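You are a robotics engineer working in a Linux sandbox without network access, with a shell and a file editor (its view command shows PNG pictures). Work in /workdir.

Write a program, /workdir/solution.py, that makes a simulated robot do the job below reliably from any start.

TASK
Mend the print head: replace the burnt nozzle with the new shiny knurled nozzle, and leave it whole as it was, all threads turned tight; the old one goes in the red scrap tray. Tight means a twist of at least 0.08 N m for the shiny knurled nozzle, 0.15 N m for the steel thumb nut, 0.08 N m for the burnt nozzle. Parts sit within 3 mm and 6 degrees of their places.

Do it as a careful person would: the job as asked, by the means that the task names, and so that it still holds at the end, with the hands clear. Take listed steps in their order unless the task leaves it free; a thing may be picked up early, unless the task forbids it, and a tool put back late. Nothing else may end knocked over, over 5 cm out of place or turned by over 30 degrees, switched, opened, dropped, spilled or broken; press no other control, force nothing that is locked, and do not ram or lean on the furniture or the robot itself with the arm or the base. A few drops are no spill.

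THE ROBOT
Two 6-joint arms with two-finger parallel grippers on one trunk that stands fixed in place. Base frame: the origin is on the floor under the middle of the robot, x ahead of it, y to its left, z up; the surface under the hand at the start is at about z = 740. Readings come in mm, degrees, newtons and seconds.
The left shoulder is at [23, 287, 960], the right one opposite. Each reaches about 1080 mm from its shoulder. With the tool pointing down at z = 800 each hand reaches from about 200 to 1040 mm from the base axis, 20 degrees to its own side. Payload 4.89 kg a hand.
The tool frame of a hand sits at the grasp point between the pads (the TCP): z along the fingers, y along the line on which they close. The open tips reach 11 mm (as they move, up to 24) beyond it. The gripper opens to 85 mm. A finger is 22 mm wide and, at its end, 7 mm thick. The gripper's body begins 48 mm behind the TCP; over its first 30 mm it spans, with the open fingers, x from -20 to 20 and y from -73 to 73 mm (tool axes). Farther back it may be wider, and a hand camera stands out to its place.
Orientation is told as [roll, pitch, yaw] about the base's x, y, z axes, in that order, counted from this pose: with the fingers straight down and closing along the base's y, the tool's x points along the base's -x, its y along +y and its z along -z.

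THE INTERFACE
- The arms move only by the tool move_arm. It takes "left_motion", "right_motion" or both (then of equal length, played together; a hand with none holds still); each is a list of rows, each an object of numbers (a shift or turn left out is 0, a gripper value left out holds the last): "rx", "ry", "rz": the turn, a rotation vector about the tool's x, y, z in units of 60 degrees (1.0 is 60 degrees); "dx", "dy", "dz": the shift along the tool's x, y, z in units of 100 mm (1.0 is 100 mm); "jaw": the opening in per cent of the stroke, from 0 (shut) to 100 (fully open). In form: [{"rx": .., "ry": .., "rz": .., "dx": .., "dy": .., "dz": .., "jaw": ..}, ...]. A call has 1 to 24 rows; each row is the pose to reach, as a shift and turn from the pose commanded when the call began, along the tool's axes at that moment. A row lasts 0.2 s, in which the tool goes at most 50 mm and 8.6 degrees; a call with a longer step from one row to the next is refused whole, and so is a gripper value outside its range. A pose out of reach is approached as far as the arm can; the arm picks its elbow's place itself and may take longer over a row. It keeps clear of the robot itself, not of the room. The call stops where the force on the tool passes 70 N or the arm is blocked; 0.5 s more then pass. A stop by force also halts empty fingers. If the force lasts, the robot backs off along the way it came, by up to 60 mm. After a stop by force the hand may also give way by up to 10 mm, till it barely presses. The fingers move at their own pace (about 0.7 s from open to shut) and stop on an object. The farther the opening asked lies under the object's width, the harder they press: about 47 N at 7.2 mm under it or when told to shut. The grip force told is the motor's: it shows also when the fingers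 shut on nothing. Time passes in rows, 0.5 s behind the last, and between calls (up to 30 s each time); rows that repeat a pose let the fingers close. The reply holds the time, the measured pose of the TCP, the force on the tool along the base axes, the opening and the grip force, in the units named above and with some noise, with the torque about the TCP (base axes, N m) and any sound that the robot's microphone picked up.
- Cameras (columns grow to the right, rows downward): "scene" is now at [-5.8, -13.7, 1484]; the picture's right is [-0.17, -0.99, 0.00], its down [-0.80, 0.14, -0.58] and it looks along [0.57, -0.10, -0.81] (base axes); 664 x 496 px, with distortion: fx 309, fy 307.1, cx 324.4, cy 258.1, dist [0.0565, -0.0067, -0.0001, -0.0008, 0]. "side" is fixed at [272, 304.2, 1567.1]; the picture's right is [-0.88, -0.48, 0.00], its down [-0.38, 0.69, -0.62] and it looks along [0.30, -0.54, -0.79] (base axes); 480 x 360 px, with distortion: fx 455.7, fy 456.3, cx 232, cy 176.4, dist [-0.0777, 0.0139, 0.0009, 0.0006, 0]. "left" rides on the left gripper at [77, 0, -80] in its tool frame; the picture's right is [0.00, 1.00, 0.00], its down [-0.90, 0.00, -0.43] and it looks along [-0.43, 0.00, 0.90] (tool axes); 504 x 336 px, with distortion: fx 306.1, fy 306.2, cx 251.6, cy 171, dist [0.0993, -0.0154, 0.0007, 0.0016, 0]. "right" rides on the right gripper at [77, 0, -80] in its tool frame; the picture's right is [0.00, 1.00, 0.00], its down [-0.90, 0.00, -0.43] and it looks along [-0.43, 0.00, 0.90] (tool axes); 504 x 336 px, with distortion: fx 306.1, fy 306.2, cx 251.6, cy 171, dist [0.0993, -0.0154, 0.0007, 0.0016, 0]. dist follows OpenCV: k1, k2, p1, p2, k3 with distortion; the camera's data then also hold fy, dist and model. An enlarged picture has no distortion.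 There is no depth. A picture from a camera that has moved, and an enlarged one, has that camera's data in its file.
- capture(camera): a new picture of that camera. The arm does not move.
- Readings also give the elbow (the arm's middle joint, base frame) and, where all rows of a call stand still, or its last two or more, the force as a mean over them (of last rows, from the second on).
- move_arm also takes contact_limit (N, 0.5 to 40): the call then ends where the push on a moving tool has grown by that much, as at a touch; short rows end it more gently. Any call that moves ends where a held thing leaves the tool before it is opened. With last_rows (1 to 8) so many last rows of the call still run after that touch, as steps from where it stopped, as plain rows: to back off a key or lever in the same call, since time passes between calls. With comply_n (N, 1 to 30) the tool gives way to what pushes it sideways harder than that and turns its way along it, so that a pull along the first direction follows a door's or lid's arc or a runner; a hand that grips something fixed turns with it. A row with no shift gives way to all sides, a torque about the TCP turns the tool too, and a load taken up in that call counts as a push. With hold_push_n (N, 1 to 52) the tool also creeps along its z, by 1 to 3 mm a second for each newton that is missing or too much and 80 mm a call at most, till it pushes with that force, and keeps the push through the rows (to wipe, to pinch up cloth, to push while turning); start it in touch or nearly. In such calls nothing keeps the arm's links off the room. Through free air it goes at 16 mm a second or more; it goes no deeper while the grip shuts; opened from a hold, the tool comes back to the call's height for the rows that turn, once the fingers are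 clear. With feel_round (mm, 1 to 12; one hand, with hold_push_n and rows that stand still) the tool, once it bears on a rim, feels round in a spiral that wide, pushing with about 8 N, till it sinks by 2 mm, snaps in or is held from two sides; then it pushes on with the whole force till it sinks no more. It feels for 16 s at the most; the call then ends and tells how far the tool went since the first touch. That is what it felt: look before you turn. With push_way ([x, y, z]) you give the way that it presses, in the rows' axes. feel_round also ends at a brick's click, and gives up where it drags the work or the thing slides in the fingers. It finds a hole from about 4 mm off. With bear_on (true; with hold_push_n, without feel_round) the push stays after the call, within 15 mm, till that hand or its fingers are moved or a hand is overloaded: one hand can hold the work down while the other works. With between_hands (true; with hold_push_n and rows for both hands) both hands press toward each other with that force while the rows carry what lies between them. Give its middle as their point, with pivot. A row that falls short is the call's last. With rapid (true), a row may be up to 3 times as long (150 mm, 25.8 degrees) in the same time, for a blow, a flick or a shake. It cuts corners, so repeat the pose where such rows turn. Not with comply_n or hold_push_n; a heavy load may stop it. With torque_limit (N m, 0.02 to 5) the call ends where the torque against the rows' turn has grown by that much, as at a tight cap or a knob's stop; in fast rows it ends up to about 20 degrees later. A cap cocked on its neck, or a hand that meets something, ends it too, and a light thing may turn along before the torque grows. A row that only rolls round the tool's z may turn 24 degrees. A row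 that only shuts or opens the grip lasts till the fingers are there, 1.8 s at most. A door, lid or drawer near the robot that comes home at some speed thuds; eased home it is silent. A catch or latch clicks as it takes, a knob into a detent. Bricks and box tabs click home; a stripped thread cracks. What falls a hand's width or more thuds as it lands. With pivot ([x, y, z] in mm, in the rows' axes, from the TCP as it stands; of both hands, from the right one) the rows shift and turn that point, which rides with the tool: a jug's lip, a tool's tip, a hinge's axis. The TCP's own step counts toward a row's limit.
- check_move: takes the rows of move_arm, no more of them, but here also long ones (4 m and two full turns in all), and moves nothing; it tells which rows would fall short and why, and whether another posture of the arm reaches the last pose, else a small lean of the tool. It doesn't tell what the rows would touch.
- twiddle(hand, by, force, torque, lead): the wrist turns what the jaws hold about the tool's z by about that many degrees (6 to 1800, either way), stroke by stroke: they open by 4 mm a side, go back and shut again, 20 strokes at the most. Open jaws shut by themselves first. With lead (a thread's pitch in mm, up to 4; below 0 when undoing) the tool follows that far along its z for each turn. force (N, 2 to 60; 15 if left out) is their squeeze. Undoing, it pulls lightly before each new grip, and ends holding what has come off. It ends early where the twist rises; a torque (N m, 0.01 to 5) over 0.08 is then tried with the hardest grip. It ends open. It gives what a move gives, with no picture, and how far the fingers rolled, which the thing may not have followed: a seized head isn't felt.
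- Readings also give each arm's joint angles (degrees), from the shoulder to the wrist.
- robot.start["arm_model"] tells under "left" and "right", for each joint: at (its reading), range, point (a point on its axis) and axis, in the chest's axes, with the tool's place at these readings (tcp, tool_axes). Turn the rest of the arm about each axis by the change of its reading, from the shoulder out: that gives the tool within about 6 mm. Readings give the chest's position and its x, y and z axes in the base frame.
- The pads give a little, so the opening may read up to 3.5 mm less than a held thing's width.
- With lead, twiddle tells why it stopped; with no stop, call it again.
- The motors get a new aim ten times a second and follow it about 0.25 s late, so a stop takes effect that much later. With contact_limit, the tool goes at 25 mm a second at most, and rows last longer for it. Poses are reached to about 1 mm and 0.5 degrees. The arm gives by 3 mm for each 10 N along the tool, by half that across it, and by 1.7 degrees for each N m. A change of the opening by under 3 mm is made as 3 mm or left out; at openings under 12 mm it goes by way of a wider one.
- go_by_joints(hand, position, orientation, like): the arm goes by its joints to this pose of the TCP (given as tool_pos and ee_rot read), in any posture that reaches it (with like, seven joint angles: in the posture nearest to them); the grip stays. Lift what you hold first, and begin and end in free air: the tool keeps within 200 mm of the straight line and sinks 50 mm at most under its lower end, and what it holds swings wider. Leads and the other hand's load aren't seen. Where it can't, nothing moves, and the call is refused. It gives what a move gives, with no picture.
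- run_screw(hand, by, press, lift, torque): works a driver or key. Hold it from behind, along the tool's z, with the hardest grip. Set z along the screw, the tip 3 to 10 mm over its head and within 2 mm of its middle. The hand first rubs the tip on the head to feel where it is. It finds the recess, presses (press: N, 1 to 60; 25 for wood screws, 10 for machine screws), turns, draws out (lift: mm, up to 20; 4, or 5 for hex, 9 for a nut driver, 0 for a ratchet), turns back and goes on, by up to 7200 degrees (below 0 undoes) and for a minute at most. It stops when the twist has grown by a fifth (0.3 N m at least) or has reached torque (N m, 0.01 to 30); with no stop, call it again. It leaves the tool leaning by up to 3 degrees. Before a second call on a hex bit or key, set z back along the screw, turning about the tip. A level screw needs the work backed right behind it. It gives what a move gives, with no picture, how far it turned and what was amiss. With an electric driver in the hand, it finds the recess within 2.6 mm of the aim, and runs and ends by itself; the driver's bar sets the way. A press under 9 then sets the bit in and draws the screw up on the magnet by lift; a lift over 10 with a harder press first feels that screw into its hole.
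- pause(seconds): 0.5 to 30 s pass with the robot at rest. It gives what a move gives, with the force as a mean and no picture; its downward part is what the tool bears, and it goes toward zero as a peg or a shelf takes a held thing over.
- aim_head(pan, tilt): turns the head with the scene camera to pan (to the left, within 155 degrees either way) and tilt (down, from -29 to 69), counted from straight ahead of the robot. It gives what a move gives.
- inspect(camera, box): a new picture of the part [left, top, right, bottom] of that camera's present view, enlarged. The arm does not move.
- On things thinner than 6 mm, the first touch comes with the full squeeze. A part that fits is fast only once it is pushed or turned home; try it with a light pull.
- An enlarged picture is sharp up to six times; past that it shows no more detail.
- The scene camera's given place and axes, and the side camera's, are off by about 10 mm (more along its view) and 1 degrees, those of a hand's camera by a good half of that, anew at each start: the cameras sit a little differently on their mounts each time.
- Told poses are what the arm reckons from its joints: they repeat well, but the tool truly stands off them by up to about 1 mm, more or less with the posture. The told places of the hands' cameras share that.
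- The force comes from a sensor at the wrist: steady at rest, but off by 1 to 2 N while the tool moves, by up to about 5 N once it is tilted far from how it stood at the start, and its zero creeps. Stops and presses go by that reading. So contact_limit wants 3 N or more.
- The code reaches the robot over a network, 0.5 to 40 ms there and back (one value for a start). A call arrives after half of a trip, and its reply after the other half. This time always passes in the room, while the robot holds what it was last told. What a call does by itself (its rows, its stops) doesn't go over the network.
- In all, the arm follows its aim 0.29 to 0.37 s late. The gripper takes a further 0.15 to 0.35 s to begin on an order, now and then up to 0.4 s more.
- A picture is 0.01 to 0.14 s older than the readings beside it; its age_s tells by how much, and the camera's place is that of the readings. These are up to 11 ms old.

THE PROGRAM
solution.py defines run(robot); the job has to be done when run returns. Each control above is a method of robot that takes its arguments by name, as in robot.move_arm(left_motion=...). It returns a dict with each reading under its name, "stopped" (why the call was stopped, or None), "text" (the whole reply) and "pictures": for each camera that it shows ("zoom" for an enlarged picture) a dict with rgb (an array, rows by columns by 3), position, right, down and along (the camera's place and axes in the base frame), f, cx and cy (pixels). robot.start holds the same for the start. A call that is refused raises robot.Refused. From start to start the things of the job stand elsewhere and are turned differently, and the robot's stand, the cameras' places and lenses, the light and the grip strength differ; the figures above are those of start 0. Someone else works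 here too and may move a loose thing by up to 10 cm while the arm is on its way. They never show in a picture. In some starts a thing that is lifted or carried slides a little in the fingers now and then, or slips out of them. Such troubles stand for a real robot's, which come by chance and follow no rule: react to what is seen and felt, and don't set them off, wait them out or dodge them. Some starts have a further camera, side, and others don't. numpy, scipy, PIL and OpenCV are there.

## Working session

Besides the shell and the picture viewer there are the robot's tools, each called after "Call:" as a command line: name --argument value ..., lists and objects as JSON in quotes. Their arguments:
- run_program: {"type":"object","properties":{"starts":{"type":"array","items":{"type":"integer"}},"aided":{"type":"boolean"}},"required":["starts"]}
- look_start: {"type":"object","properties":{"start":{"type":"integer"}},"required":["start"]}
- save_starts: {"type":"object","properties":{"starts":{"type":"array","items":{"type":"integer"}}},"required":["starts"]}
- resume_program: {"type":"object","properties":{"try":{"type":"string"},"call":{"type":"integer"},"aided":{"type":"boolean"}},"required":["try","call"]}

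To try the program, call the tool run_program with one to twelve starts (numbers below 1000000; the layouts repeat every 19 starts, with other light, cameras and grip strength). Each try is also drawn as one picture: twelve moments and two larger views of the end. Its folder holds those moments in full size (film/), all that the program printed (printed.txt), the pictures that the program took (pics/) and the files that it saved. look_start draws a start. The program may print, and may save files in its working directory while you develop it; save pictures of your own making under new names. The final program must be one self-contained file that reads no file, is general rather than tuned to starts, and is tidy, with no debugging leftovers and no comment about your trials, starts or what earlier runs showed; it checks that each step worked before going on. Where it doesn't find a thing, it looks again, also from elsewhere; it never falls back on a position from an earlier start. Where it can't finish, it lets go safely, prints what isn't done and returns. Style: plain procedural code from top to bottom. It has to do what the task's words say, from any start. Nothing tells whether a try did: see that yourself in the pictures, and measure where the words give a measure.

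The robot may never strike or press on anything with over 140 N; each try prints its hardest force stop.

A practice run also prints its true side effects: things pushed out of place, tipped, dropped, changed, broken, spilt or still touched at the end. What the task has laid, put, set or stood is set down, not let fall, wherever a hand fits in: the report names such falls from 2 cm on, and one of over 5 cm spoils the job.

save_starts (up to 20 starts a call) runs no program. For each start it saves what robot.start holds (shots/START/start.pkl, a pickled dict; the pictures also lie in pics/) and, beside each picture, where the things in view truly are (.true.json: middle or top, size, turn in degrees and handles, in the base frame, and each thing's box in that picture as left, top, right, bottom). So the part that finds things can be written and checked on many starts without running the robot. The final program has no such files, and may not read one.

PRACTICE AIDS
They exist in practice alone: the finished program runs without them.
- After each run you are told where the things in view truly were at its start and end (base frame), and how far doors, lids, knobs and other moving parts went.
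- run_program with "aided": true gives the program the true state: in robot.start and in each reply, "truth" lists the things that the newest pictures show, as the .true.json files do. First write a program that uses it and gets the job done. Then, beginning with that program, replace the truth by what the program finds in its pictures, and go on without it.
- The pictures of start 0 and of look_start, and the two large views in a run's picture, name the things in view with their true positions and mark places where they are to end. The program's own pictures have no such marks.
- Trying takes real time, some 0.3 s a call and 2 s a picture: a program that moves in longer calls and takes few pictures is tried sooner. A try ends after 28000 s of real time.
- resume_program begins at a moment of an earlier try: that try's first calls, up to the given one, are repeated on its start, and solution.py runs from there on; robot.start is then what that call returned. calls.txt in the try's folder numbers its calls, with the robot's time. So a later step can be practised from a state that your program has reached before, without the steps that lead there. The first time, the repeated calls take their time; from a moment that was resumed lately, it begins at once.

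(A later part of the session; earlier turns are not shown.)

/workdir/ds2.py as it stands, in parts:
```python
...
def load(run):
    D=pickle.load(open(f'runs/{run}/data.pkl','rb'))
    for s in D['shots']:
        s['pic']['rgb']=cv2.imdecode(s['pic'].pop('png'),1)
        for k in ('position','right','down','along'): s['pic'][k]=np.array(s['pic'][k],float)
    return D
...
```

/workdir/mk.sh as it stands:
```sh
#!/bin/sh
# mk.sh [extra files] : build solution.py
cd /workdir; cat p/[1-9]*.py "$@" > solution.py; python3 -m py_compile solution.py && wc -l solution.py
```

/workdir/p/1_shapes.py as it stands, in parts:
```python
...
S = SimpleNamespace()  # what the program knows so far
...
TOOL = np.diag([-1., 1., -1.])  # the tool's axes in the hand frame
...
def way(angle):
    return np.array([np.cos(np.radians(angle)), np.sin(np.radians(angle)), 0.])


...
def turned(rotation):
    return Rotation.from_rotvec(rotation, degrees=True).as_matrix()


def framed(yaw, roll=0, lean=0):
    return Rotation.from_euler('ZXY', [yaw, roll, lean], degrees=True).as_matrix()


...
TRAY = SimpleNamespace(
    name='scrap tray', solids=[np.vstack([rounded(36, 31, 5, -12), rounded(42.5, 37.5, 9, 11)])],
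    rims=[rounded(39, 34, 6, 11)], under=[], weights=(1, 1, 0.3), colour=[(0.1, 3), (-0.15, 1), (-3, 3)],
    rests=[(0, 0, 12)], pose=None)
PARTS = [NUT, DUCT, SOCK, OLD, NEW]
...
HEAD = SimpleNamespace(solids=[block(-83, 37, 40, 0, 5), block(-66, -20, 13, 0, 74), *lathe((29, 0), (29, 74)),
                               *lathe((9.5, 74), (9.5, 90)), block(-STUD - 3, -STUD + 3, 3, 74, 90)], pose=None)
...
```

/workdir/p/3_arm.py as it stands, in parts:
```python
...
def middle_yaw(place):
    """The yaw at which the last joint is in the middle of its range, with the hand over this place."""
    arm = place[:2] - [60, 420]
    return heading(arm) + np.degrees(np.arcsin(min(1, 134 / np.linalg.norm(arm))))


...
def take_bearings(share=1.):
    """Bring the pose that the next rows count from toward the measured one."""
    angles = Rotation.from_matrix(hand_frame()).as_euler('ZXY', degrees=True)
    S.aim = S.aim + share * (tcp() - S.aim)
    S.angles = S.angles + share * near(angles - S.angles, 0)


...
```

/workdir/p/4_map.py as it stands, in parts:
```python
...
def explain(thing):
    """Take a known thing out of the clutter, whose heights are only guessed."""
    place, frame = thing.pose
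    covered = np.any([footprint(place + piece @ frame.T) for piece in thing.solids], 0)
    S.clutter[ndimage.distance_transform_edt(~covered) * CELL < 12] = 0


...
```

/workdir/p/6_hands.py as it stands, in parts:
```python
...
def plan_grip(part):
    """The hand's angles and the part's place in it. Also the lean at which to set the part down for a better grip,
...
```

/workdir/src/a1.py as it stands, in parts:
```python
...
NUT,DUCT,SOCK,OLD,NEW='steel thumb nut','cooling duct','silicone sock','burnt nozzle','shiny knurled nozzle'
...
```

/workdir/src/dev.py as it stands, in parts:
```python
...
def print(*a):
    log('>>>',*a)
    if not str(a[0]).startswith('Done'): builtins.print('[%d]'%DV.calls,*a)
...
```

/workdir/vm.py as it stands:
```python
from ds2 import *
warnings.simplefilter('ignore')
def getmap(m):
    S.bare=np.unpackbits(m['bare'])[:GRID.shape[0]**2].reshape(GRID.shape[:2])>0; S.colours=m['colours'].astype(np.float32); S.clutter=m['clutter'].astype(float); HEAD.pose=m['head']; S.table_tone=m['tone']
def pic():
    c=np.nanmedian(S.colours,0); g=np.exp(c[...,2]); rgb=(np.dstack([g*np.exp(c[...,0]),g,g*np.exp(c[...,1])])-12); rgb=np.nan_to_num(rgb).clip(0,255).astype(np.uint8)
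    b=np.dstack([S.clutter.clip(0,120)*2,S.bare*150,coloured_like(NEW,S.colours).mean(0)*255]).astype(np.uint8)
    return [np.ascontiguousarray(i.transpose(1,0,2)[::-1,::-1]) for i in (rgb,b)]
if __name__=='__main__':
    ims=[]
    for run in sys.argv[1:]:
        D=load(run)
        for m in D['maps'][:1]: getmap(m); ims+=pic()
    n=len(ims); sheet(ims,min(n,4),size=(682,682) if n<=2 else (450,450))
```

```bash
cd /workdir; sed -n '1,50p' runs/020_start0/log.txt | cut -c1-260
```

```text
[7 8] find_head ('[0. 0. 0.] tilt 0.0 az 0 yaw 90.0', array([558.81, -36.92, 740.  ]), 'q[]')
[16 25] calibrate (array([-0.09,  0.28,  6.48,  0.54, -0.09,  0.37]), array([565.26, -36.86, 740.  ]), np.float64(90.08))
[34 49] calibrate (array([ 1.09, -1.6 ,  6.16,  0.95,  0.16,  0.39]), array([565.16, -36.9 , 740.  ]), np.float64(90.07))
[38 58]     move_arm stopped in row 13 (left hand): touch F [-0.5, -0.2, 1.9] M 0.02 w 0.0 z 858.0
[38 58] calibrate (array([ 1.08, -1.47,  5.88,  0.95,  0.15,  0.39]), array([565.16, -36.9 , 740.3 ]), np.float64(90.07))
[47 72] survey [ 0.13 -0.29  5.18]
[47 72] >>> Done: find and measure the head.
[52 151]     twiddle fingers rolled: -870.0 | strokes: 6 F [-0.4, -0.7, 0.7] M 0.01 w 32.3 z 854.9
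[53 215]     twiddle fingers rolled: -720.0 | strokes: 5 F [0.2, -0.5, 0.6] M 0.0 w 32.3 z 857.8
[54 275]     twiddle fingers rolled: -720.0 | strokes: 5 | stopped: it has come off its thread and is still held F [-0.5, -0.8, 0.1] M 0.01 w 21.8 z 865.1
[56 277] free_spot:thumb nut (array([ 90., -84.,   0.]), 90)
[60 284]     move_arm stopped in row 11 (left hand): touch F [0.1, -0.7, 1.3] M 0.03 w 21.8 z 774.8
[60 284] release thumb nut low 3.1 at [ 90.48 -30.3  -75.89]
[67 295] examine:thumb nut [ 91. -84.   3.] -> [ 90.64 -83.25   9.22] tilt 3.4 az -51 yaw -24.0 q[0.50 0.30 0.21] err [-0.26  0.92  1.03] truetilt 0
[67 295] >>> Done: take off the thumb nut.
[73 310] free_spot:cooling duct (array([ -16., -134.,    0.]), 60)
[77 318]     move_arm stopped in row 13 (left hand): touch F [-0.3, -0.8, 1.1] M 0.02 w 40.1 z 768.5
[77 318] release cooling duct low -0.0 at [ -15.44 -134.57  -73.9 ]
[84 332] examine:cooling duct [ -27. -154.   -0.] -> [ -16.02 -134.86   10.72] tilt 0.8 az -55 yaw 60.9 q[0.48 0.32 0.19 0.14] err [ 0.12 -0.6   0.37] truetilt 0
[84 332] >>> Done: take off the cooling duct.
[90 345]     move_arm heard: pop F [-0.3, -1.0, 0.4] M 0.01 w 25.8 z 883.9
[90 345] free_spot:silicone sock (array([-62.,  94.,   0.]), 0)
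[94 352]     move_arm stopped in row 13 (left hand): touch F [-0.2, -0.3, 1.4] M 0.02 w 25.8 z 772.2
[94 352] release silicone sock low 0.3 at [-62.26  93.97 -77.67]
[102 368] examine:silicone sock [-62.  94.   0.] -> [-62.2   94.05  12.5 ] tilt 0.2 az -100 yaw -26.9 q[0.78 0.38] err [-0.04  0.15  1.45] truetilt 0
[102 368] >>> Done: take off the silicone sock.
[102 368] likely_places:scrap tray ([[-106.0, -6.0], [44.0, -234.0], [184.0, 78.0], [20.0, 196.0], [-254.0, -192.0]], 'true', array([-102.,   -7.,   12.]))
[107 379] examine:scrap tray [-106.   -6.    0.] -> [-102.29   -7.2    14.73] tilt 1.0 az 72 yaw 37.9 q[0.46] err [-0.13 -0.11  2.53] truetilt 0
[112 462]     twiddle fingers rolled: -871.0 | strokes: 7 F [-0.4, -0.6, 0.6] M 0.02 w 22.4 z 857.4
[113 522]     twiddle fingers rolled: -720.0 | strokes: 5 | stopped: it has come off its thread and is still held F [-0.2, -1.0, 0.4] M 0.02 w 15.0 z 864.7
[120 533] examine:scrap tray [-102.   -7.    2.] -> [-102.37   -7.24   14.7 ] tilt 1.7 az -151 yaw 37.9 q[0.47] err [-0.2  -0.14  2.5 ] truetilt 0
[124 541]     move_arm stopped in row 14 (left hand): touch F [0.2, -0.6, 1.4] M 0.04 w 15.0 z 785.6
[124 541] release burnt nozzle low 4.4 at [-102.68   -7.47  -69.6 ]
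[131 550] examine:burnt nozzle [-103.   -7.    4.] -> [-102.6    -7.05   24.97] tilt 0.6 az 165 yaw 8.8 q[0.22 0.66] err [0.6  0.04 0.02] truetilt 0
[131 550] >>> Done: put the burnt nozzle in the scrap tray.
[131 550] likely_places:new nozzle ([[40.0, -50.0], [-140.0, -202.0], [-102.0, -100.0], [-78.0, -242.0], [-128.0, -120.0]], 'true', array([ 39., -51.,  13.]))
[136 561] examine:new nozzle [ 40. -50.   0.] -> [ 42.11 -47.89  13.61] tilt 88.8 az 39 yaw 58.0 q[0.61] err [-0.02  0.52  0.82] truetilt 90
[136 561] plan_grip:new nozzle (array([-140.78,    0.  ,    0.  ]), array([  4.7,   0. , -17.6]), 0, None)
[141 568]     move_arm stopped in row 6 (left hand): touch F [-0.2, -0.9, 1.2] M 0.04 w 25.8 z 793.1
[141 568] >>> Could not screw in the new nozzle: the fingers did not pass around the new nozzle.
[149 583] examine:new nozzle [ 39. -51.   6.] -> [ 42.08 -47.98  13.67] tilt 88.6 az 39 yaw 122.2 q[0.64 0.58] err [-0.05  0.44  0.86] truetilt 90
[149 583] plan_grip:new nozzle (array([-140.8,    0. ,    0. ]), array([  4.7,   0. , -17.6]), 0, None)
[155 595]     move_arm stopped in row 6 (left hand): touch F [-0.5, -0.7, 2.3] M 0.05 w 26.5 z 792.8
[155 595] >>> Could not screw in the new nozzle: the fingers did not pass around the new nozzle.
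[163 610] examine:new nozzle [ 39. -51.   6.] -> [ 41.95 -47.93  13.4 ] tilt 89.8 az 40 yaw 7.0 q[0.69 0.56] err [-0.17  0.45  0.69] truetilt 90
[163 610] plan_grip:new nozzle (array([-140.33,    0.  ,    0.  ]), array([  4.7,   0. , -17.6]), 0, None)
[169 622]     move_arm stopped in row 6 (left hand): touch F [0.0, -0.3, 1.0] M 0.03 w 26.5 z 793.3
[169 622] >>> Could not screw in the new nozzle: the fingers did not pass around the new nozzle.
[177 637] examine:new nozzle [ 39. -51.   6.] -> [ 42.12 -48.06  14.33] tilt 89.2 az 40 yaw -48.9 q[0.66 0.62] err [0.01 0.33 1.57] truetilt 90
[177 637] plan_grip:new nozzle (array([-140.35,    0.  ,    0.  ]), array([  4.7,   0. , -17.6]), 0, None)
```

```bash
cd /workdir; cat > t20.py <<'E'
from vm import *
D=load('020_start0'); getmap(D['maps'][0]); h=HEAD.pose[0]; S.table=h[2]; S.angles=np.zeros(3)
NUT.pose=h+[90.6,-83,9],np.eye(3); DUCT.pose=h+[-16,-135,11],framed(61); SOCK.pose=h+[-62,94,12],np.eye(3); TRAY.pose=h+[-102,-7,12],framed(38); OLD.pose=h+[-102,-7,24],np.eye(3)
NEW.pose=h+[42,-48,13.6],framed(39,0,89)
for t in PARTS+[TRAY]: explain(t)
_c=clearance
def clearance(p,place,angles,o):
    g=_c(p,place,angles,o); print(np.round(angles),'%.1f'%g,end=' | '); return g
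print(plan_grip(NEW))
E
python3 t20.py; grep -n "lean\|tilt" src/a1.py | head -40; python3 -c "
import pickle;d=pickle.load(open('shots/0/start.pkl','rb'))
for j in d['arm_model']['left']['joints']: print(j)
print({k:v for k,v in d['arm_model']['left'].items() if k!='joints'})"
```

```text
((np.float64(-141.0), 0, 0), array([  4.7,   0. , -17.6]), 0, None)
75:def travel(place, yaw, z=None, lean=0, **options):
78:    return fly([place[0], place[1], z], [free_yaw(yaw, place), 0, lean], **options)
91:    t=S.truth[name]; return np.array(t['centre'],float),t['yaw'],t['tilt']
94:    c,y,t=T(name); log(tag,name,'in tool',(c-tcp())@tool_axes(),'yaw',y,'tilt',t,'w',width(),'gf',S.now['left_finger_force'])
205:            for lean in (0,-20,20,-35,35,-50,50,-60,60):
206:                a=np.radians(abs(lean)); d=6.3/(np.cos(a)+np.sin(a))
207:                ang=np.array([free_yaw(az+flip+dev,c),0,lean])
208:                p=c-axes(ang)@[(11-d)*(1 if lean<0 else -1),0,23.9-d]
210:                sc=min(gap,10)-0.06*abs(lean)-0.12*abs(dev)-5*(flip+abs(dev)+abs(lean)>0)
211:                if best is None or sc>best[0]: best=(sc,p,ang,gap,flip+abs(dev)+abs(lean)==0)
253:        travel(back,ang[0],lean=ang[2],z=905); fly(back); zoom('near '+NEW,c,25); log(T(NEW)[0]-c2)
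261:        travel(spot,out,lean=ang[2],z=905); fly([spot[0],spot[1],p[2]+8]); lower(p[2]-10); jaws(27); fly(S.aim-axes(S.angles)[:,2]*40); fly([S.aim[0],S.aim[1],905]); shot('replaced')Traceback (most recent call last):
  File "<string>", line 3, in <module>
    for j in d['arm_model']['left']['joints']: print(j)
             ~~~~~~~~~~~~~~~~~~~~~~^^^^^^^^^^
KeyError: 'joints'
```

```bash
cd /workdir; sed -i 's/^print(plan_grip(NEW))/import ds2; ds2.clearance=clearance\nprint(plan_grip(NEW))/' t20.py; python3 t20.py; sed -n 180,265p src/a1.py; python3 -c "
import pickle;d=pickle.load(open('shots/0/start.pkl','rb'))
print(d['arm_model']['left'])"; grep -n "plan\|gap" runs/016_start0/log.txt | head
```

```text
[39.  0.  0.] -12.0 | [ 39.   0. -20.] -13.4 | [39.  0. 20.] -13.3 | [ 39.   0. -35.] -19.1 | [39.  0. 35.] -11.8 | [39.  0. 50.] -36.5 | [39.  0. 60.] -44.6 | [24.  0.  0.] -10.8 | [ 24.   0. -20.] -15.0 | [24.  0. 20.] -9.3 | [ 24.   0. -35.] -18.9 | [24.  0. 35.] -18.3 | [24.  0. 50.] -44.0 | [24.  0. 60.] -44.6 | [54.  0.  0.] -10.8 | [ 54.   0. -20.] -16.1 | [54.  0. 20.] -13.6 | [ 54.   0. -35.] -18.6 | [54.  0. 35.] -18.0 | [54.  0. 50.] -9.5 | [54.  0. 60.] -23.0 | [9. 0. 0.] -10.8 | [  9.   0. -20.] -15.0 | [ 9.  0. 20.] -3.3 | [  9.   0. -35.] -19.1 | [ 9.  0. 35.] -17.9 | [ 9.  0. 50.] -44.0 | [ 9.  0. 60.] -44.3 | [69.  0.  0.] -10.8 | [ 69.   0. -20.] -19.7 | [69.  0. 20.] -17.2 | [ 69.   0. -35.] -17.7 | [69.  0. 35.] -18.6 | [69.  0. 50.] -16.9 | [69.  0. 60.] -16.1 | [-141.    0.    0.] -11.4 | [-141.    0.  -20.] -13.3 | [-141.    0.   20.] -13.4 | [-141.    0.  -35.] -11.8 | [-141.    0.   35.] -19.1 | [-141.    0.   50.] -15.7 | [-141.    0.   60.] -13.2 | [-156.    0.    0.] -10.8 | [-156.    0.  -20.] -9.3 | [-156.    0.   20.] -15.0 | [-156.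    0.  -35.] -18.3 | [-156.    0.   35.] -18.9 | [-156.    0.   50.] -16.1 | [-156.    0.   60.] -15.1 | [-126.    0.    0.] -10.7 | [-126.    0.  -20.] -13.6 | [-126.    0.   20.] -16.1 | [-126.    0.  -35.] -18.0 | [-126.    0.   35.] -18.6 | [-126.    0.   50.] -12.0 | [-126.    0.   60.] -9.5 | [-171.    0.    0.] -10.8 | [-171.    0.  -20.] -3.3 | [-171.    0.   20.] -15.0 | [-171.    0.  -35.] -18.1 | [-171.    0.   35.] -19.1 | [-171.    0.   50.] -17.2 | [-171.    0.   60.] -17.3 | [-111.    0.    0.] -10.8 | [-111.    0.  -20.] -17.2 | [-111.    0.   20.] -19.7 | [-111.    0.  -35.] -18.6 | [-111.    0.   35.] -17.7 | [-111.    0.   50.] -9.0 | [-111.    0.   60.] -16.0 | ((np.float64(-141.0), 0, 0), array([  4.7,   0. , -17.6]), 0, None)
        zoom('screwed',place+90*UP,25); log(T(name)[0]-S.head,tcp()-place)
        if r['stopped']: break
    jaws(0); m=[]
    for i in range(5):
        go(S.aim,S.angles-[4,0,0],hold=2); m.append(S.now['left_moment'][2])
    log('proof',m,S.now['left_finger_force'],width(),T(name))
    jaws(PART[name]['open'])
def pick(name):
    c,y,t=T(name); yaw=S.yaw[name]
    for _ in range(3):
        travel(c,yaw,jaw=PART[name]['open']); shot('before '+name); zoom('table '+name,c,55 if name==DUCT else 28)
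        c2,y,t=T(name)
        if np.linalg.norm(c2-c)<3: break
        log('MOVED',name,c2-c); c=c2
    log('pick',name,c2-S.head,y,t)
    c=c2
    if name==DUCT:
        yaw=S.duct_yaw+y; c=c+way(yaw)*S.duct_off
    over(name,c,yaw,S.table)
    jaws(0)
    inhand('gripped',name,*((42,(27,0,0)) if name==DUCT else (20,)))
def nozzle_grasp(c,az):
    pts=obstacles(height_map(NEW),c); pts=pts[pts[:,2]>c[2]]; best=None
    for flip in (0,180):
        for dev in (0,-15,15,-30,30):
            for lean in (0,-20,20,-35,35,-50,50,-60,60):
                a=np.radians(abs(lean)); d=6.3/(np.cos(a)+np.sin(a))
                ang=np.array([free_yaw(az+flip+dev,c),0,lean])
                p=c-axes(ang)@[(11-d)*(1 if lean<0 else -1),0,23.9-d]
                gap=clearance(pts,p,ang,27)
                sc=min(gap,10)-0.06*abs(lean)-0.12*abs(dev)-5*(flip+abs(dev)+abs(lean)>0)
                if best is None or sc>best[0]: best=(sc,p,ang,gap,flip+abs(dev)+abs(lean)==0)
    log('grasp',best); return best
def job():
    act('move_arm',right_motion=[dict(dx=float(-(400-S.now['right_tool_pos'][0])/100*f),dy=float((-560-S.now['right_tool_pos'][1])/100*f),dz=float(-(1100-S.now['right_tool_pos'][2])/100*f)) for f in np.linspace(0,1,13)[1:]])
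    keep('scene',act('capture',camera='scene')['pictures']['scene'])
    S.table=740.; S.head=T(SOCK)[0]; S.head[2]=740; S.stud=T(NUT)[0]; S.stud[2]=740; mid=(S.head+S.stud)/2
    az=mid_yaw(mid)
    for yaw in (135,45,-45,-135):
        travel(mid,az+yaw,z=990); shot('high'); zoom('high zoom',mid+95*UP,48)
    for yaw in (-135,-45,45,135):
        travel(mid,az+yaw,z=885); zoom('low zoom',mid+95*UP,45)
    travel(S.stud,az,jaw=0); fly(S.stud+(94+24+6)*UP); lower(740+94+24-6,step=1); log('touch',tcp(),S.now['left_contact_force'])
    act('move_arm',left_motion=[{}]*3); log('touch',tcp(),S.now['left_contact_force'])
    fly(S.aim+20*UP)
    unscrew(NUT,S.stud)
    set_down(NUT,*free_spot(NUT),740)
    yaw=heading(S.head-S.stud); c,y,t=T(DUCT); S.duct_yaw=yaw-y; S.duct_off=np.linalg.norm((c-S.head)[:2])
    travel(S.head,yaw); zoom('head nonut',mid+85*UP,45)
    over(DUCT,S.head,yaw,740+74); jaws(0); inhand('seated',DUCT,42,(27,0,0))
    go(S.aim+40*UP,step=5)
    set_down(DUCT,*free_spot(DUCT),740)
    travel(S.head,az); zoom('head noduct',mid+85*UP,45)
    over(SOCK,S.head,az,740+78); jaws(0); inhand('seated',SOCK,20)
    go(S.aim+36*UP,step=3); resync()
    inhand('off',SOCK,20)
    set_down(SOCK,*free_spot(SOCK),740)
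    travel(S.head,az); zoom('head nosock',mid+85*UP,45)
    unscrew(OLD,S.head)
    go(S.aim+16*UP,step=4)
    tray='scrap tray'
    c,y,t=T(tray); travel(c,S.angles[0]); shot('tray'); c2,y,t=T(tray); log('tray',c2-c,c2-S.head,y); c=c2
    pts=obstacles(height_map(OLD),c); pts=pts[pts[:,2]>770]
    yaw=max(range(-180,180,30),key=lambda a:min(30,clearance(pts,c+30*UP,[a,0,0],26))-0.01*abs(near(a-S.angles[0],0)))
    c[2]=740; set_down(OLD,c,yaw,744); shot('tray')
    for attempt in range(4):
        c,y,t=T(NEW); travel(c,S.angles[0],jaw=27); shot('before '+NEW); c=T(NEW)[0]; pic=zoom('table '+NEW,c,30)
        c2,y,t=T(NEW); sc,pose=search(pic,NOZZLE,[(c2,lying(a)) for a in range(0,360,10)],15); q,pose=refine([pic],NOZZLE,pose,np.diag([5,5,0,0,0,10.])[[0,1,5]])
        log('new',c2-c,c2-S.head,y,t,sc,q,heading(-pose[1][:,2])); y=heading(-pose[1][:,2]); c=c2-4*way(y); c[2]=max(747.4,c[2]-0.3)
        _,p,ang,gap,plain=nozzle_grasp(c,y)
        travel(c,ang[0]); zoom('table '+NEW,c,28)
        if np.linalg.norm(T(NEW)[0]-c2)>2: log('MOVED'); continue
        back=p-axes(ang)[:,2]*40
        travel(back,ang[0],lean=ang[2],z=905); fly(back); zoom('near '+NEW,c,25); log(T(NEW)[0]-c2)
        r=go(p,step=5,hold=1,contact_limit=6); log('at',tcp()-p)
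        jaws(0); inhand('gripped',NEW,22,(-8,0,0))
        go(S.aim+10*UP,step=5); fly(S.aim-axes(ang)[:,2]*30)
        fly([S.aim[0],S.aim[1],905]); inhand('lifted',NEW,22,(-8,0,0))
        if plain and 12<width()<16: break
        if width()<12: continue
        spot,_=free_spot(NEW); out=heading(spot-S.head)+(180 if ang[2]<0 else 0)
        travel(spot,out,lean=ang[2],z=905); fly([spot[0],spot[1],p[2]+8]); lower(p[2]-10); jaws(27); fly(S.aim-axes(S.angles)[:,2]*40); fly([S.aim[0],S.aim[1],905]); shot('replaced')
    ang=np.array([60.,0,90]); R=axes(ang)
    travel(S.head,60,z=920)
    p=S.head+88*UP-R@[-25.2,0,17.6]
    fly(p+50*UP,ang); fly(p+12*UP)
{'at': [15.42, 12.92, 0.01, 79.68, 92.65, 90.0, 15.42], 'range': [[-170.0, 170.0], [-95.0, 112.0], [0.0, 0.0], [2.0, 164.0], [-66.0, 273.0], [-170.0, 170.0], [-175.0, 175.0]], 'point': [[60.0, 420.0, 0.0], [23.3, 287.0, 0.0], [23.3, 287.0, 0.0], [149.8, 388.0, 414.2], [527.3, 283.8, 396.4], [493.5, 161.4, 396.4], [589.9, 134.8, 296.5]], 'axis': [[0.0, 0.0, -1.0], [0.2659, 0.964, 0.0], [0.0, 0.0, 0.0], [0.2659, 0.964, 0.0], [-0.2659, -0.964, 0.0], [0.964, -0.2659, 0.0007], [-0.0007, 0.0003, 1.0]], 'slides': [False, False, False, False, False, False, False], 'tcp': [590.0, 134.8, 154.4], 'tool_axes': [[-1.0, 0.0001, -0.0007], [0.0001, 1.0, -0.0003], [0.0007, -0.0003, -1.0]]}
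```

```bash
cd /workdir; grep -n -A14 "grasp" runs/016_start0/log.txt | cut -c1-250 | head -40; sed -n 96,135p src/a1.py
```

```text
48:[114 479] grasp (np.float64(-9.181734171979233), array([607.89, -85.39, 772.62]), array([-171.37,    0.  ,  -20.  ]), np.float64(0.6182658280207676), False)
49-[120 488] [0. 0. 0.]
50-[121 491] at [ 0.01 -0.41 -0.12]
51-[123 492] gripped shiny knurled nozzle in tool [ 4.56 -0.05 17.93] yaw -86.0 tilt 89 w 15.0 gf 46.9
52-[127 496] lifted shiny knurled nozzle in tool [ 5.39 -0.07 18.69] yaw -86.0 tilt 89 w 15.0 gf 46.6
53-[127 496] spot shiny knurled nozzle [-96.  98.   0.] (-30, np.float64(50.039984012787215), np.float64(13.874483606137021))
54-[130 505]     move_arm stopped in row 13 (left hand): touch F [0.0, 0.1, 0.6] M [-0.05, 0.05, 0.03] w 15.0 z 766.8
55-[137 511] new [0. 0. 0.] [-95.  96.   7.] 44.0 90 0.53789437 0.5931904539242734 -47.35633362520416
56:[137 511] grasp (10.0, array([464.11,  65.4 , 765.  ]), array([-47.36,   0.  ,   0.  ]), np.float64(26.690456005278175), True)
57-[142 515] [0. 0. 0.]
58-[143 518] at [-0.41  0.6  -0.3 ]
59-[145 519] gripped shiny knurled nozzle in tool [-9.35 -0.18 17.83] yaw 43.0 tilt 90 w 15.0 gf 47.0
60-[149 523] lifted shiny knurled nozzle in tool [-8.55  0.42 17.93] yaw 43.0 tilt 90 w 15.0 gf 47.2
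61-[153 531] level shiny knurled nozzle in tool [-10.28  -0.17  17.12] yaw 71.0 tilt 0 w 14.3 gf 47.2
62-[154 531] shift [0. 0.]
63-[156 535]     move_arm stopped in row 12 (left hand): touch F [4.2, -3.6, -1.7] M [-0.21, 0.12, -0.66] w 14.3 z 845.2
64-[156 535] inserted -8.0 (array([565., -37., 835.]), 71.0, 0)
65-[157 535] inserted shiny knurled nozzle in tool [-10.17   0.04  17.36] yaw 71.0 tilt 0 w 14.3 gf 46.2
66-[162 544] (array([565., -37., 835.]), 71.0, 0)
67-[165 548] over shiny knurled nozzle [-0.1 -0.5  0. ]
68-[166 614]     twiddle fingers rolled: 1050.0 | strokes: 7 F [0.0, -0.3, 0.8] M [0.03, 0.03, 0.03] w 22.4 z 854.8
69-[167 614] [ 0.  0. 92.] [  0.6   0.1 114.8]
70-[168 665]     twiddle fingers rolled: 306.0 | strokes: 6 | stopped: the twist at the wrist rose to the torque asked for F [-0.2, -0.9, 0.7] M [0.13, -0.02, 0.02] w 22.4 z 854.5
    reply = act('twiddle', hand='left', **args)
    joints = S.now['left_joint angles']
    resync(joints[6] - joints[0])
    return reply
NUT,DUCT,SOCK,OLD,NEW='steel thumb nut','cooling duct','silicone sock','burnt nozzle','shiny knurled nozzle'
PART={NUT:dict(w=22.1,open=32,bite=7.5,seat=79,high=15,r=12),DUCT:dict(w=40,open=54,bite=6,seat=74,high=21,r=21),SOCK:dict(w=25.9,open=42,bite=8,seat=78,high=25,r=16),
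      OLD:dict(w=14.7,open=26,bite=16,seat=74,high=33,r=8),NEW:dict(w=14.7,open=26,bite=16,seat=74,high=33,r=8)}
A=np.arange(-260,261,2.); GX,GY=np.meshgrid(A,A,indexing='ij')
def height_map(skip=None):
    H=np.zeros(GX.shape); X,Y=GX+S.head[0],GY+S.head[1]
    H[(GX<-203)|(GY>168)]=10
    H=np.maximum(H,np.clip((GX-160)*3.5,0,250))
    H[(abs(GX)<41)&(GY<38)&(GY>-84)]=6
    for n,t in S.truth.items():
        if n==skip or 'centre' not in t or 'size' not in t: continue
        c=t['centre']; a=np.radians(t['yaw']); u=(X-c[0])*np.cos(a)+(Y-c[1])*np.sin(a); v=-(X-c[0])*np.sin(a)+(Y-c[1])*np.cos(a)
        s=t['size']
        if n in(NEW,OLD): m=u*u+v*v<17**2; top=c[2]+8
        else: m=(abs(u)<s[0]/2+1)&(abs(v)<s[1]/2+1); top=c[2]+s[2]/2
        if c[2]<860: H[m]=np.maximum(H[m],top-S.table)
    H[np.hypot(GX,GY)<29]=107
    m=(abs(GX)<14)&(GY<0)&(GY>-67); H[m]=np.maximum(H[m],94)
    return H
def obstacles(H,place):
    m=(H>0)&(np.hypot(GX+S.head[0]-place[0],GY+S.head[1]-place[1])<190); m[1::2]=False; m[:,1::2]=False
    P=np.c_[GX[m]+S.head[0],GY[m]+S.head[1],H[m]]
    P=np.vstack([P[P[:,2]>d]-d*UP for d in range(0,120,15)])
    return P+S.table*UP
def clearance(points, place, angles, opening):
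    q = (points - place) @ axes(angles)
    h = opening / 2
    gap = np.inf
    for x0, x1, y, z0, z1 in [(-11,11,h+8,5,24),(-13,13,h+15,-4,5),(-14,14,h+22,-13,-4),(-20,20,h+32,-32,-13),(-20,20,67,-82,-32),(-45,45,45,-300,-82),(20,102,25,-110,-58)]:
        d = np.abs(q - [(x0+x1)/2,0,(z0+z1)/2]) - [(x1-x0)/2,y,(z1-z0)/2]
        gap = min(gap, (np.linalg.norm(d.clip(0), axis=1) + d.max(1).clip(None, 0)).min())
    return gap
def free_spot(name):
    H=height_map(name); room=ndimage.distance_transform_edt(H==0)*2; far=np.hypot(GX,GY+20)
    best=None
    for yaw in range(-180,180,30):
```

```bash
cd /workdir; cat > ik.py <<'E'
from ds2 import *
M=pickle.load(open('shots/0/start.pkl','rb'))['arm_model']['left']; AT=np.array(M['at']); RG=np.array(M['range'])
def fk(q):
    R=np.eye(3); t=np.zeros(3)
    for a,p,ax in zip(q-AT,np.array(M['point']),np.array(M['axis'])):
        r=turned(ax*a); t=t+R@(p-r@p); R=R@r
    return R@M['tcp']+t+[0,0,960],R@np.array(M['tool_axes']).T
def ik(place,ang,q0):
    G=framed(*ang)@TOOL
    def res(x):
        q=np.insert(x,2,0); p,R=fk(q); return np.r_[p-place,Rotation.from_matrix(R@G.T).as_rotvec(degrees=True)*3]
    r=least_squares(res,np.delete(q0,2)); return np.insert(r.x,2,0),np.sqrt(2*r.cost)
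if __name__=='__main__':
    q=AT.copy(); a=np.r_[720,-140,925,139,0,0.]; 
    for s in np.linspace(0,1,8): q,e=ik(np.r_[590,135,1114]*(1-s)+s*a[:3],[139*s,0,50*s],q)
    a[5]=50; b=np.r_[655,20,925,-90,0,50]
    for s in np.linspace(0,1,30):
        x=a+(b-a)*s; q,e=ik(x[:3],x[3:],q); print(x.round(),q.round(),round(e,1))
E
python3 ik.py; grep -n "^20[2-5]" runs/020_start14/calls.txt | cut -c1-300
```

```text
[ 720. -140.  925.  139.    0.   50.] [ 29.  45.   0.  85. 180.  81. 172.] 0.0
[ 718. -134.  925.  131.    0.   50.] [ 26.  45.   0.  86. 178.  73. 165.] 0.0
[ 716. -129.  925.  123.    0.   50.] [ 24.  44.   0.  86. 175.  66. 158.] 0.0
[ 713. -123.  925.  115.    0.   50.] [ 22.  44.   0.  86. 171.  59. 149.] 0.0
[ 711. -118.  925.  107.    0.   50.] [ 20.  44.   0.  84. 164.  53. 140.] 0.0
[ 709. -112.  925.  100.    0.   50.] [ 19.  44.   0.  83. 156.  48. 130.] 0.0
[ 707. -107.  925.   92.    0.   50.] [ 17.  44.   0.  80. 145.  44. 118.] 0.0
[ 704. -101.  925.   84.    0.   50.] [ 17.  45.   0.  76. 133.  41. 106.] 0.0
[702. -96. 925.  76.   0.  50.] [ 16.  46.   0.  71. 119.  40.  93.] 0.0
[700. -90. 925.  68.   0.  50.] [ 16.  48.   0.  65. 105.  40.  80.] 0.0
[698. -85. 925.  60.   0.  50.] [16. 50.  0. 58. 92. 42. 68.] 0.0
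[695. -79. 925.  52.   0.  50.] [16. 54.  0. 49. 79. 45. 58.] 0.0
[693. -74. 925.  44.   0.  50.] [16. 59.  0. 39. 67. 48. 49.] 0.0
[691. -68. 925.  36.   0.  50.] [17. 64.  0. 26. 55. 52. 41.] 0.0
[689. -63. 925.  28.   0.  50.] [18. 77.  0.  0. 38. 56. 34.] 0.7
[686. -57. 925.  21.   0.  50.] [18. 77.  0.  0. 37. 60. 29.] 11.5
[684. -52. 925.  13.   0.  50.] [19. 76.  0.  0. 37. 64. 24.] 21.1
[682. -46. 925.   5.   0.  50.] [20. 76.  0.  0. 37. 68. 19.] 29.5
[680. -41. 925.  -3.   0.  50.] [21. 76.  0.  0. 37. 73. 14.] 36.3
[677. -35. 925. -11.   0.  50.] [22. 75.  0.  0. 37. 78.  9.] 41.3
[675. -30. 925. -19.   0.  50.] [24. 75.  0.  0. 37. 83.  4.] 44.1
[673. -24. 925. -27.   0.  50.] [25. 75.  0.  0. 37. 89. -1.] 44.6
[671. -19. 925. -35.   0.  50.] [27. 75.  0.  0. 37. 95. -6.] 42.6
[668. -13. 925. -43.   0.  50.] [ 28.  75.   0.   0.  36. 101. -11.] 38.1
[666.  -8. 925. -51.   0.  50.] [ 30.  76.   0.   0.  36. 106. -16.] 31.2
[664.  -2. 925. -58.   0.  50.] [ 31.  76.   0.   0.  36. 111. -21.] 22.2
[662.   3. 925. -66.   0.  50.] [ 32.  76.   0.   0.  35. 116. -25.] 11.3
[659.   9. 925. -74.   0.  50.] [ 33.  81.   0.  -8.  30. 120. -29.] 0.0
[657.  14. 925. -82.   0.  50.] [ 34.  91.   0. -29.  23. 125. -35.] 0.0
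[655.  20. 925. -90.   0.  50.] [ 35.  97.   0. -42.  20. 129. -42.] 0.0
202:202 666.9 s move_arm
203:203 668.8 s move_arm
204:204 672.7 s move_arm
205:205 673.7 s move_arm
```

```bash
cd /workdir; cat > /tmp/x.py <<'E'

def run(robot):
    vars(S).update(robot=robot, now=robot.start, table=740., mount_error=np.zeros(6), first_bare=None, part=None, held=None, aim=np.zeros(3), angles=np.zeros(3))
    take_bearings()
    def rows(path):
        out=[]; base = framed(*S.angles) @ TOOL
        for pose in np.array(path,float):
            turn = Rotation.from_matrix(base.T @ framed(*pose[3:]) @ TOOL).as_rotvec(degrees=True)
            out.append(dict(zip(('dx', 'dy', 'dz', 'rx', 'ry', 'rz'), np.r_[(pose[:3] - S.aim) @ base / 100, turn / 60].tolist())))
        return out
    for path in ([[650,0,925,0,0,0],[650,0,925,0,0,50],[650,0,780,0,0,50]],[[650,0,925,100,0,0],[650,0,925,100,0,50],[650,0,780,100,0,50]],[[650,0,925,-100,0,0],[650,0,925,-185,0,0],[650,0,925,-185,0,60],[650,0,760,-185,0,60]]):
        r=robot.check_move(left_motion=rows(path)); print({k:v for k,v in r.items() if k!='pictures'})
E
./mk.sh /tmp/x.py
```

```text
1119 solution.py
```

Call:
run_program --starts '[0]' --aided true

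```text
start 0: the program ran to its end; ended at 0 s after 3 calls; force stops 0; side effects: none; picture: runs/021_start0/film.png
truly, at the start (base frame, mm): cooling duct middle [565.0, -60.0, 824.0], turned -90.0 degrees; shiny knurled nozzle middle [604.0, -88.0, 753.0], turned -50.0 degrees; silicone sock middle [565.0, -37.0, 831.0], turned -90.0 degrees; steel thumb nut middle [565.0, -91.0, 826.0], turned -90.0 degrees; burnt nozzle middle [565.0, -37.0, 831.0], turned -90.0 degrees; red scrap tray top [463.0, -44.0, 744.0], turned 38.0 degrees; sun gear middle [492.0, -280.0, 776.0], turned -90.0 degrees; hand crank middle [490.0, -377.0, 757.0], turned -94.0 degrees; ring gear middle [610.0, -290.0, 746.0], turned -90.0 degrees; planet gear middle [423.0, -395.0, 751.0], turned -68.0 degrees; planet gear middle [423.0, -320.0, 751.0], turned -79.0 degrees; gearbox base middle [605.0, -476.0, 769.0], turned -90.0 degrees; planet gear middle [423.0, -245.0, 751.0], turned -90.0 degrees; shaft cap middle [490.0, -550.0, 747.0], turned 90.0 degrees; nozzle stand middle [450.0, -145.0, 752.0], turned -90.0 degrees; skate bearing middle [420.0, -579.0, 755.0], turned -90.0 degrees
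truly, at the end (base frame, mm): cooling duct middle [565.0, -60.0, 824.0], turned -90.0 degrees; shiny knurled nozzle middle [604.0, -88.0, 753.0], turned -50.0 degrees; silicone sock middle [565.0, -37.0, 831.0], turned -90.0 degrees; steel thumb nut middle [565.0, -91.0, 826.0], turned -90.0 degrees; burnt nozzle middle [565.0, -37.0, 831.0], turned -90.0 degrees; red scrap tray top [463.0, -44.0, 744.0], turned 38.0 degrees; sun gear middle [492.0, -280.0, 776.0], turned -90.0 degrees; hand crank middle [490.0, -377.0, 757.0], turned -94.0 degrees; ring gear middle [610.0, -290.0, 746.0], turned -90.0 degrees; planet gear middle [423.0, -395.0, 751.0], turned -68.0 degrees; planet gear middle [423.0, -320.0, 751.0], turned -79.0 degrees; gearbox base middle [605.0, -476.0, 769.0], turned -90.0 degrees; planet gear middle [423.0, -245.0, 751.0], turned -90.0 degrees; shaft cap middle [490.0, -550.0, 747.0], turned 90.0 degrees; nozzle stand middle [450.0, -145.0, 752.0], turned -90.0 degrees; skate bearing middle [420.0, -579.0, 755.0], turned -90.0 degrees
0 mm and 24.0 degrees; another posture of the arm reaches the last pose)', 'left hand would fall short': 'row 2, 3, 4 (row 2: joint 6 at its end (1 is at the shoulder); short by 1.0 mm and 24.0 degrees; another posture of the arm reaches the last pose)', 'truth': [{'name': 'cooling duct', 'centre': [565.0, -60.0, 824.0], 'size': [85.0, 40.0, 21.0], 'yaw': -90.0, 'tilt': 0, 'foot_top_z': [814.0, 835.0]}, {'name': 'shiny knurled nozzle', 'centre': [604.0, -88.0, 753.0], 'size': [15.0, 15.0, 33.0], 'yaw': -50.0, 'tilt': 90, 'foot_top_z': [745.0, 762.0]}, {'name': 'silicone sock', 'centre': [565.0, -37.0, 831.0], 'size': [30.0, 30.0, 25.0], 'yaw': -90.0, 'tilt': 0, 'foot_top_z': [818.0, 843.0]}, {'name': 'steel thumb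 nut', 'centre': [565.0, -91.0, 826.0], 'size': [22.0, 22.0, 15.0], 'yaw': -90.0, 'tilt': 0, 'foot_top_z': [819.0, 834.0]}, {'name': 'burnt nozzle', 'centre': [565.0, -37.0, 831.0], 'size': [15.0, 15.0, 33.0], 'yaw': -90.0, 'tilt': 0, 'foot_top_z': [814.0, 847.0]}, {'name': 'red scrap tray', 'top': [463.0, -44.0, 744.0], 'size': [76.0, 66.0], 'yaw': 38.0}, {'name': 'sun gear', 'centre': [492.0, -280.0, 776.0], 'size': [41.0, 41.0, 72.0], 'yaw': -90.0, 'tilt': 0, 'foot_top_z': [740.0, 812.0]}, {'name': 'hand crank', 'centre': [490.0, -377.0, 757.0], 'size': [71.0, 26.0, 33.0], 'yaw': -94.0, 'tilt': 0, 'foot_top_z': [740.0, 773.0]}, {'name': 'ring gear', 'centre': [610.0, -290.0, 746.0], 'size': [132.0, 132.0, 12.0], 'yaw': -90.0, 'tilt': 0, 'foot_top_z': [740.0, 752.0]}, {'name': 'planet gear', 'centre': [423.0, -395.0, 751.0], 'size': [41.0, 41.0, 23.0], 'yaw': -68.0, 'tilt': 0, 'foot_top_z': [740.0, 763.0]}, {'name': 'planet gear', 'centre': [423.0, -320.0, 751.0], 'size': [41.0, 41.0, 23.0], 'yaw': -79.0, 'tilt': 0, 'foot_top_z': [740.0, 763.0]}, {'name': 'gearbox base', 'centre': [605.0, -476.0, 769.0], 'size': [174.0, 146.0, 58.0], 'yaw': -90.0, 'tilt': 0, 'foot_top_z': [740.0, 798.0]}, {'name': 'planet gear', 'centre': [423.0, -245.0, 751.0], 'size': [41.0, 41.0, 23.0], 'yaw': -90.0, 'tilt': 0, 'foot_top_z': [740.0, 763.0]}, {'name': 'shaft cap', 'centre': [490.0, -550.0, 747.0], 'size': [20.0, 20.0, 14.0], 'yaw': 90.0, 'tilt': 0, 'foot_top_z': [740.0, 754.0]}, {'name': 'nozzle stand', 'centre': [450.0, -145.0, 752.0], 'size': [48.0, 48.0, 24.0], 'yaw': -90.0, 'tilt': 0, 'foot_top_z': [740.0, 764.0]}, {'name': 'skate bearing', 'centre': [420.0, -579.0, 755.0], 'size': [22.0, 22.0, 7.0], 'yaw': -90.0, 'tilt': 0, 'foot_top_z': [752.0, 759.0]}]}
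```

```bash
cd /workdir; sed "s/'truth': .*//" runs/021_start0/printed.txt | cut -c1-900
```

```text
{'stopped': None, 'text': 'left hand would fall short: row 2 (row 2: joint 3 at its end (1 is at the shoulder); short by 2.0 mm and 3.0 degrees; another posture of the arm reaches the last pose)', 'left hand would fall short': 'row 2 (row 2: joint 3 at its end (1 is at the shoulder); short by 2.0 mm and 3.0 degrees; another posture of the arm reaches the last pose)', 
{'stopped': None, 'text': 'every row is in reach', 'every row is in reach': '', 
{'stopped': None, 'text': 'left hand would fall short: row 2, 3, 4 (row 2: joint 6 at its end (1 is at the shoulder); short by 1.0 mm and 24.0 degrees; another posture of the arm reaches the last pose)', 'left hand would fall short': 'row 2, 3, 4 (row 2: joint 6 at its end (1 is at the shoulder); short by 1.0 mm and 24.0 degrees; another posture of the arm reaches the last pose)', 
```

```bash
cd /workdir; cat > t21.py <<'E'
from ik import *
import json
for s in range(19):
    d=pickle.load(open(f'shots/{s}/start.pkl','rb'))
    T={}
    for f in glob.glob(f'shots/{s}/**/*.true.json',recursive=True):
        j=json.load(open(f)); j=j if isinstance(j,list) else j.get('things',j)
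        for t in j: T[t['name']]=t
    h=np.array(T['silicone sock'].get('centre',T['silicone sock'].get('middle'))); out=[]
    for yaw in (45,60,75,90,120):
        q=AT.copy(); p=np.r_[h[:2]+17*way(yaw)[:2],900]
        for u in np.linspace(0,1,4): q,e=ik(np.r_[590,135,1114]*(1-u)+u*p,[yaw*u,0,0],q)
        m=999
        for u in np.linspace(0,1,7): q,e=ik(p,[yaw,0,90*u],q); m=min(m,q[3]-e*10)
        q,e=ik(p-[0,0,55],[yaw,0,90],q); out.append('%d: el %.0f w2 %.0f j7 %.0f|'%(yaw,m,q[5],q[6]))
    print(s,h[:2],'mid %.0f'%middle_yaw(h),*out)
E
python3 t21.py
```

```text
0 [565. -37.] mid -31 45: el 54 w2 34 j7 0| 60: el 71 w2 21 j7 -0| 75: el 87 w2 8 j7 -0| 90: el 89 w2 7 j7 180| 120: el 90 w2 44 j7 180|
1 [615. 113.] mid -17 45: el 51 w2 46 j7 0| 60: el 68 w2 34 j7 0| 75: el 83 w2 22 j7 -0| 90: el 97 w2 9 j7 -0| 120: el 98 w2 23 j7 180|
2 [665.  13.] mid -23 45: el 16 w2 39 j7 0| 60: el 48 w2 26 j7 -0| 75: el 68 w2 13 j7 -0| 90: el 78 w2 1 j7 180| 120: el 80 w2 36 j7 180|
3 [615.  13.] mid -25 45: el 43 w2 38 j7 0| 60: el 63 w2 26 j7 -0| 75: el 79 w2 13 j7 -0| 90: el 87 w2 1 j7 180| 120: el 88 w2 36 j7 180|
4 [615.  63.] mid -21 45: el 48 w2 42 j7 0| 60: el 66 w2 30 j7 -0| 75: el 82 w2 18 j7 -0| 90: el 92 w2 4 j7 -0| 120: el 93 w2 30 j7 180|
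5 [515. 163.] mid -15 45: el 79 w2 50 j7 0| 60: el 91 w2 40 j7 0| 75: el 104 w2 29 j7 -0| 90: el 116 w2 17 j7 -0| 120: el 117 w2 12 j7 180|
6 [515. 163.] mid -15 45: el 79 w2 50 j7 0| 60: el 91 w2 40 j7 0| 75: el 104 w2 29 j7 -0| 90: el 116 w2 17 j7 -0| 120: el 117 w2 12 j7 180|
7 [615. -37.] mid -29 45: el 36 w2 34 j7 0| 60: el 59 w2 22 j7 -0| 75: el 76 w2 8 j7 -0| 90: el 81 w2 6 j7 180| 120: el 82 w2 43 j7 180|
8 [565. 113.] mid -18 45: el 65 w2 46 j7 0| 60: el 80 w2 35 j7 0| 75: el 93 w2 23 j7 -0| 90: el 104 w2 10 j7 -0| 120: el 106 w2 22 j7 180|
9 [465.  63.] mid -27 45: el 86 w2 41 j7 0| 60: el 98 w2 30 j7 -0| 75: el 110 w2 18 j7 -0| 90: el 113 w2 5 j7 -0| 120: el 114 w2 30 j7 180|
10 [665. 113.] mid -16 45: el 31 w2 46 j7 0| 60: el 54 w2 34 j7 0| 75: el 72 w2 22 j7 -0| 90: el 87 w2 8 j7 -0| 120: el 90 w2 24 j7 180|
11 [665.  13.] mid -23 45: el 16 w2 39 j7 0| 60: el 48 w2 26 j7 -0| 75: el 68 w2 13 j7 -0| 90: el 78 w2 1 j7 180| 120: el 80 w2 36 j7 180|
12 [515.  63.] mid -25 45: el 75 w2 41 j7 0| 60: el 89 w2 30 j7 -0| 75: el 102 w2 18 j7 -0| 90: el 107 w2 5 j7 -0| 120: el 108 w2 30 j7 180|
13 [515. 163.] mid -15 45: el 79 w2 50 j7 0| 60: el 91 w2 40 j7 0| 75: el 104 w2 29 j7 -0| 90: el 116 w2 17 j7 -0| 120: el 117 w2 12 j7 180|
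14 [565.  13.] mid -27 45: el 59 w2 38 j7 0| 60: el 75 w2 26 j7 -0| 75: el 90 w2 13 j7 -0| 90: el 95 w2 2 j7 180| 120: el 96 w2 37 j7 180|
15 [565.  13.] mid -27 45: el 59 w2 38 j7 0| 60: el 75 w2 26 j7 -0| 75: el 90 w2 13 j7 -0| 90: el 95 w2 2 j7 180| 120: el 96 w2 37 j7 180|
16 [515.  13.] mid -29 45: el 71 w2 37 j7 0| 60: el 86 w2 25 j7 -0| 75: el 99 w2 13 j7 -0| 90: el 102 w2 2 j7 180| 120: el 102 w2 38 j7 180|
17 [665. -37.] mid -27 45: el -40 w2 34 j7 1| 60: el 43 w2 22 j7 -0| 75: el 64 w2 9 j7 -0| 90: el 72 w2 6 j7 180| 120: el 73 w2 41 j7 180|
18 [465.  13.] mid -32 45: el 82 w2 36 j7 0| 60: el 95 w2 25 j7 -0| 75: el 107 w2 12 j7 -0| 90: el 108 w2 2 j7 180| 120: el 109 w2 40 j7 180|
```

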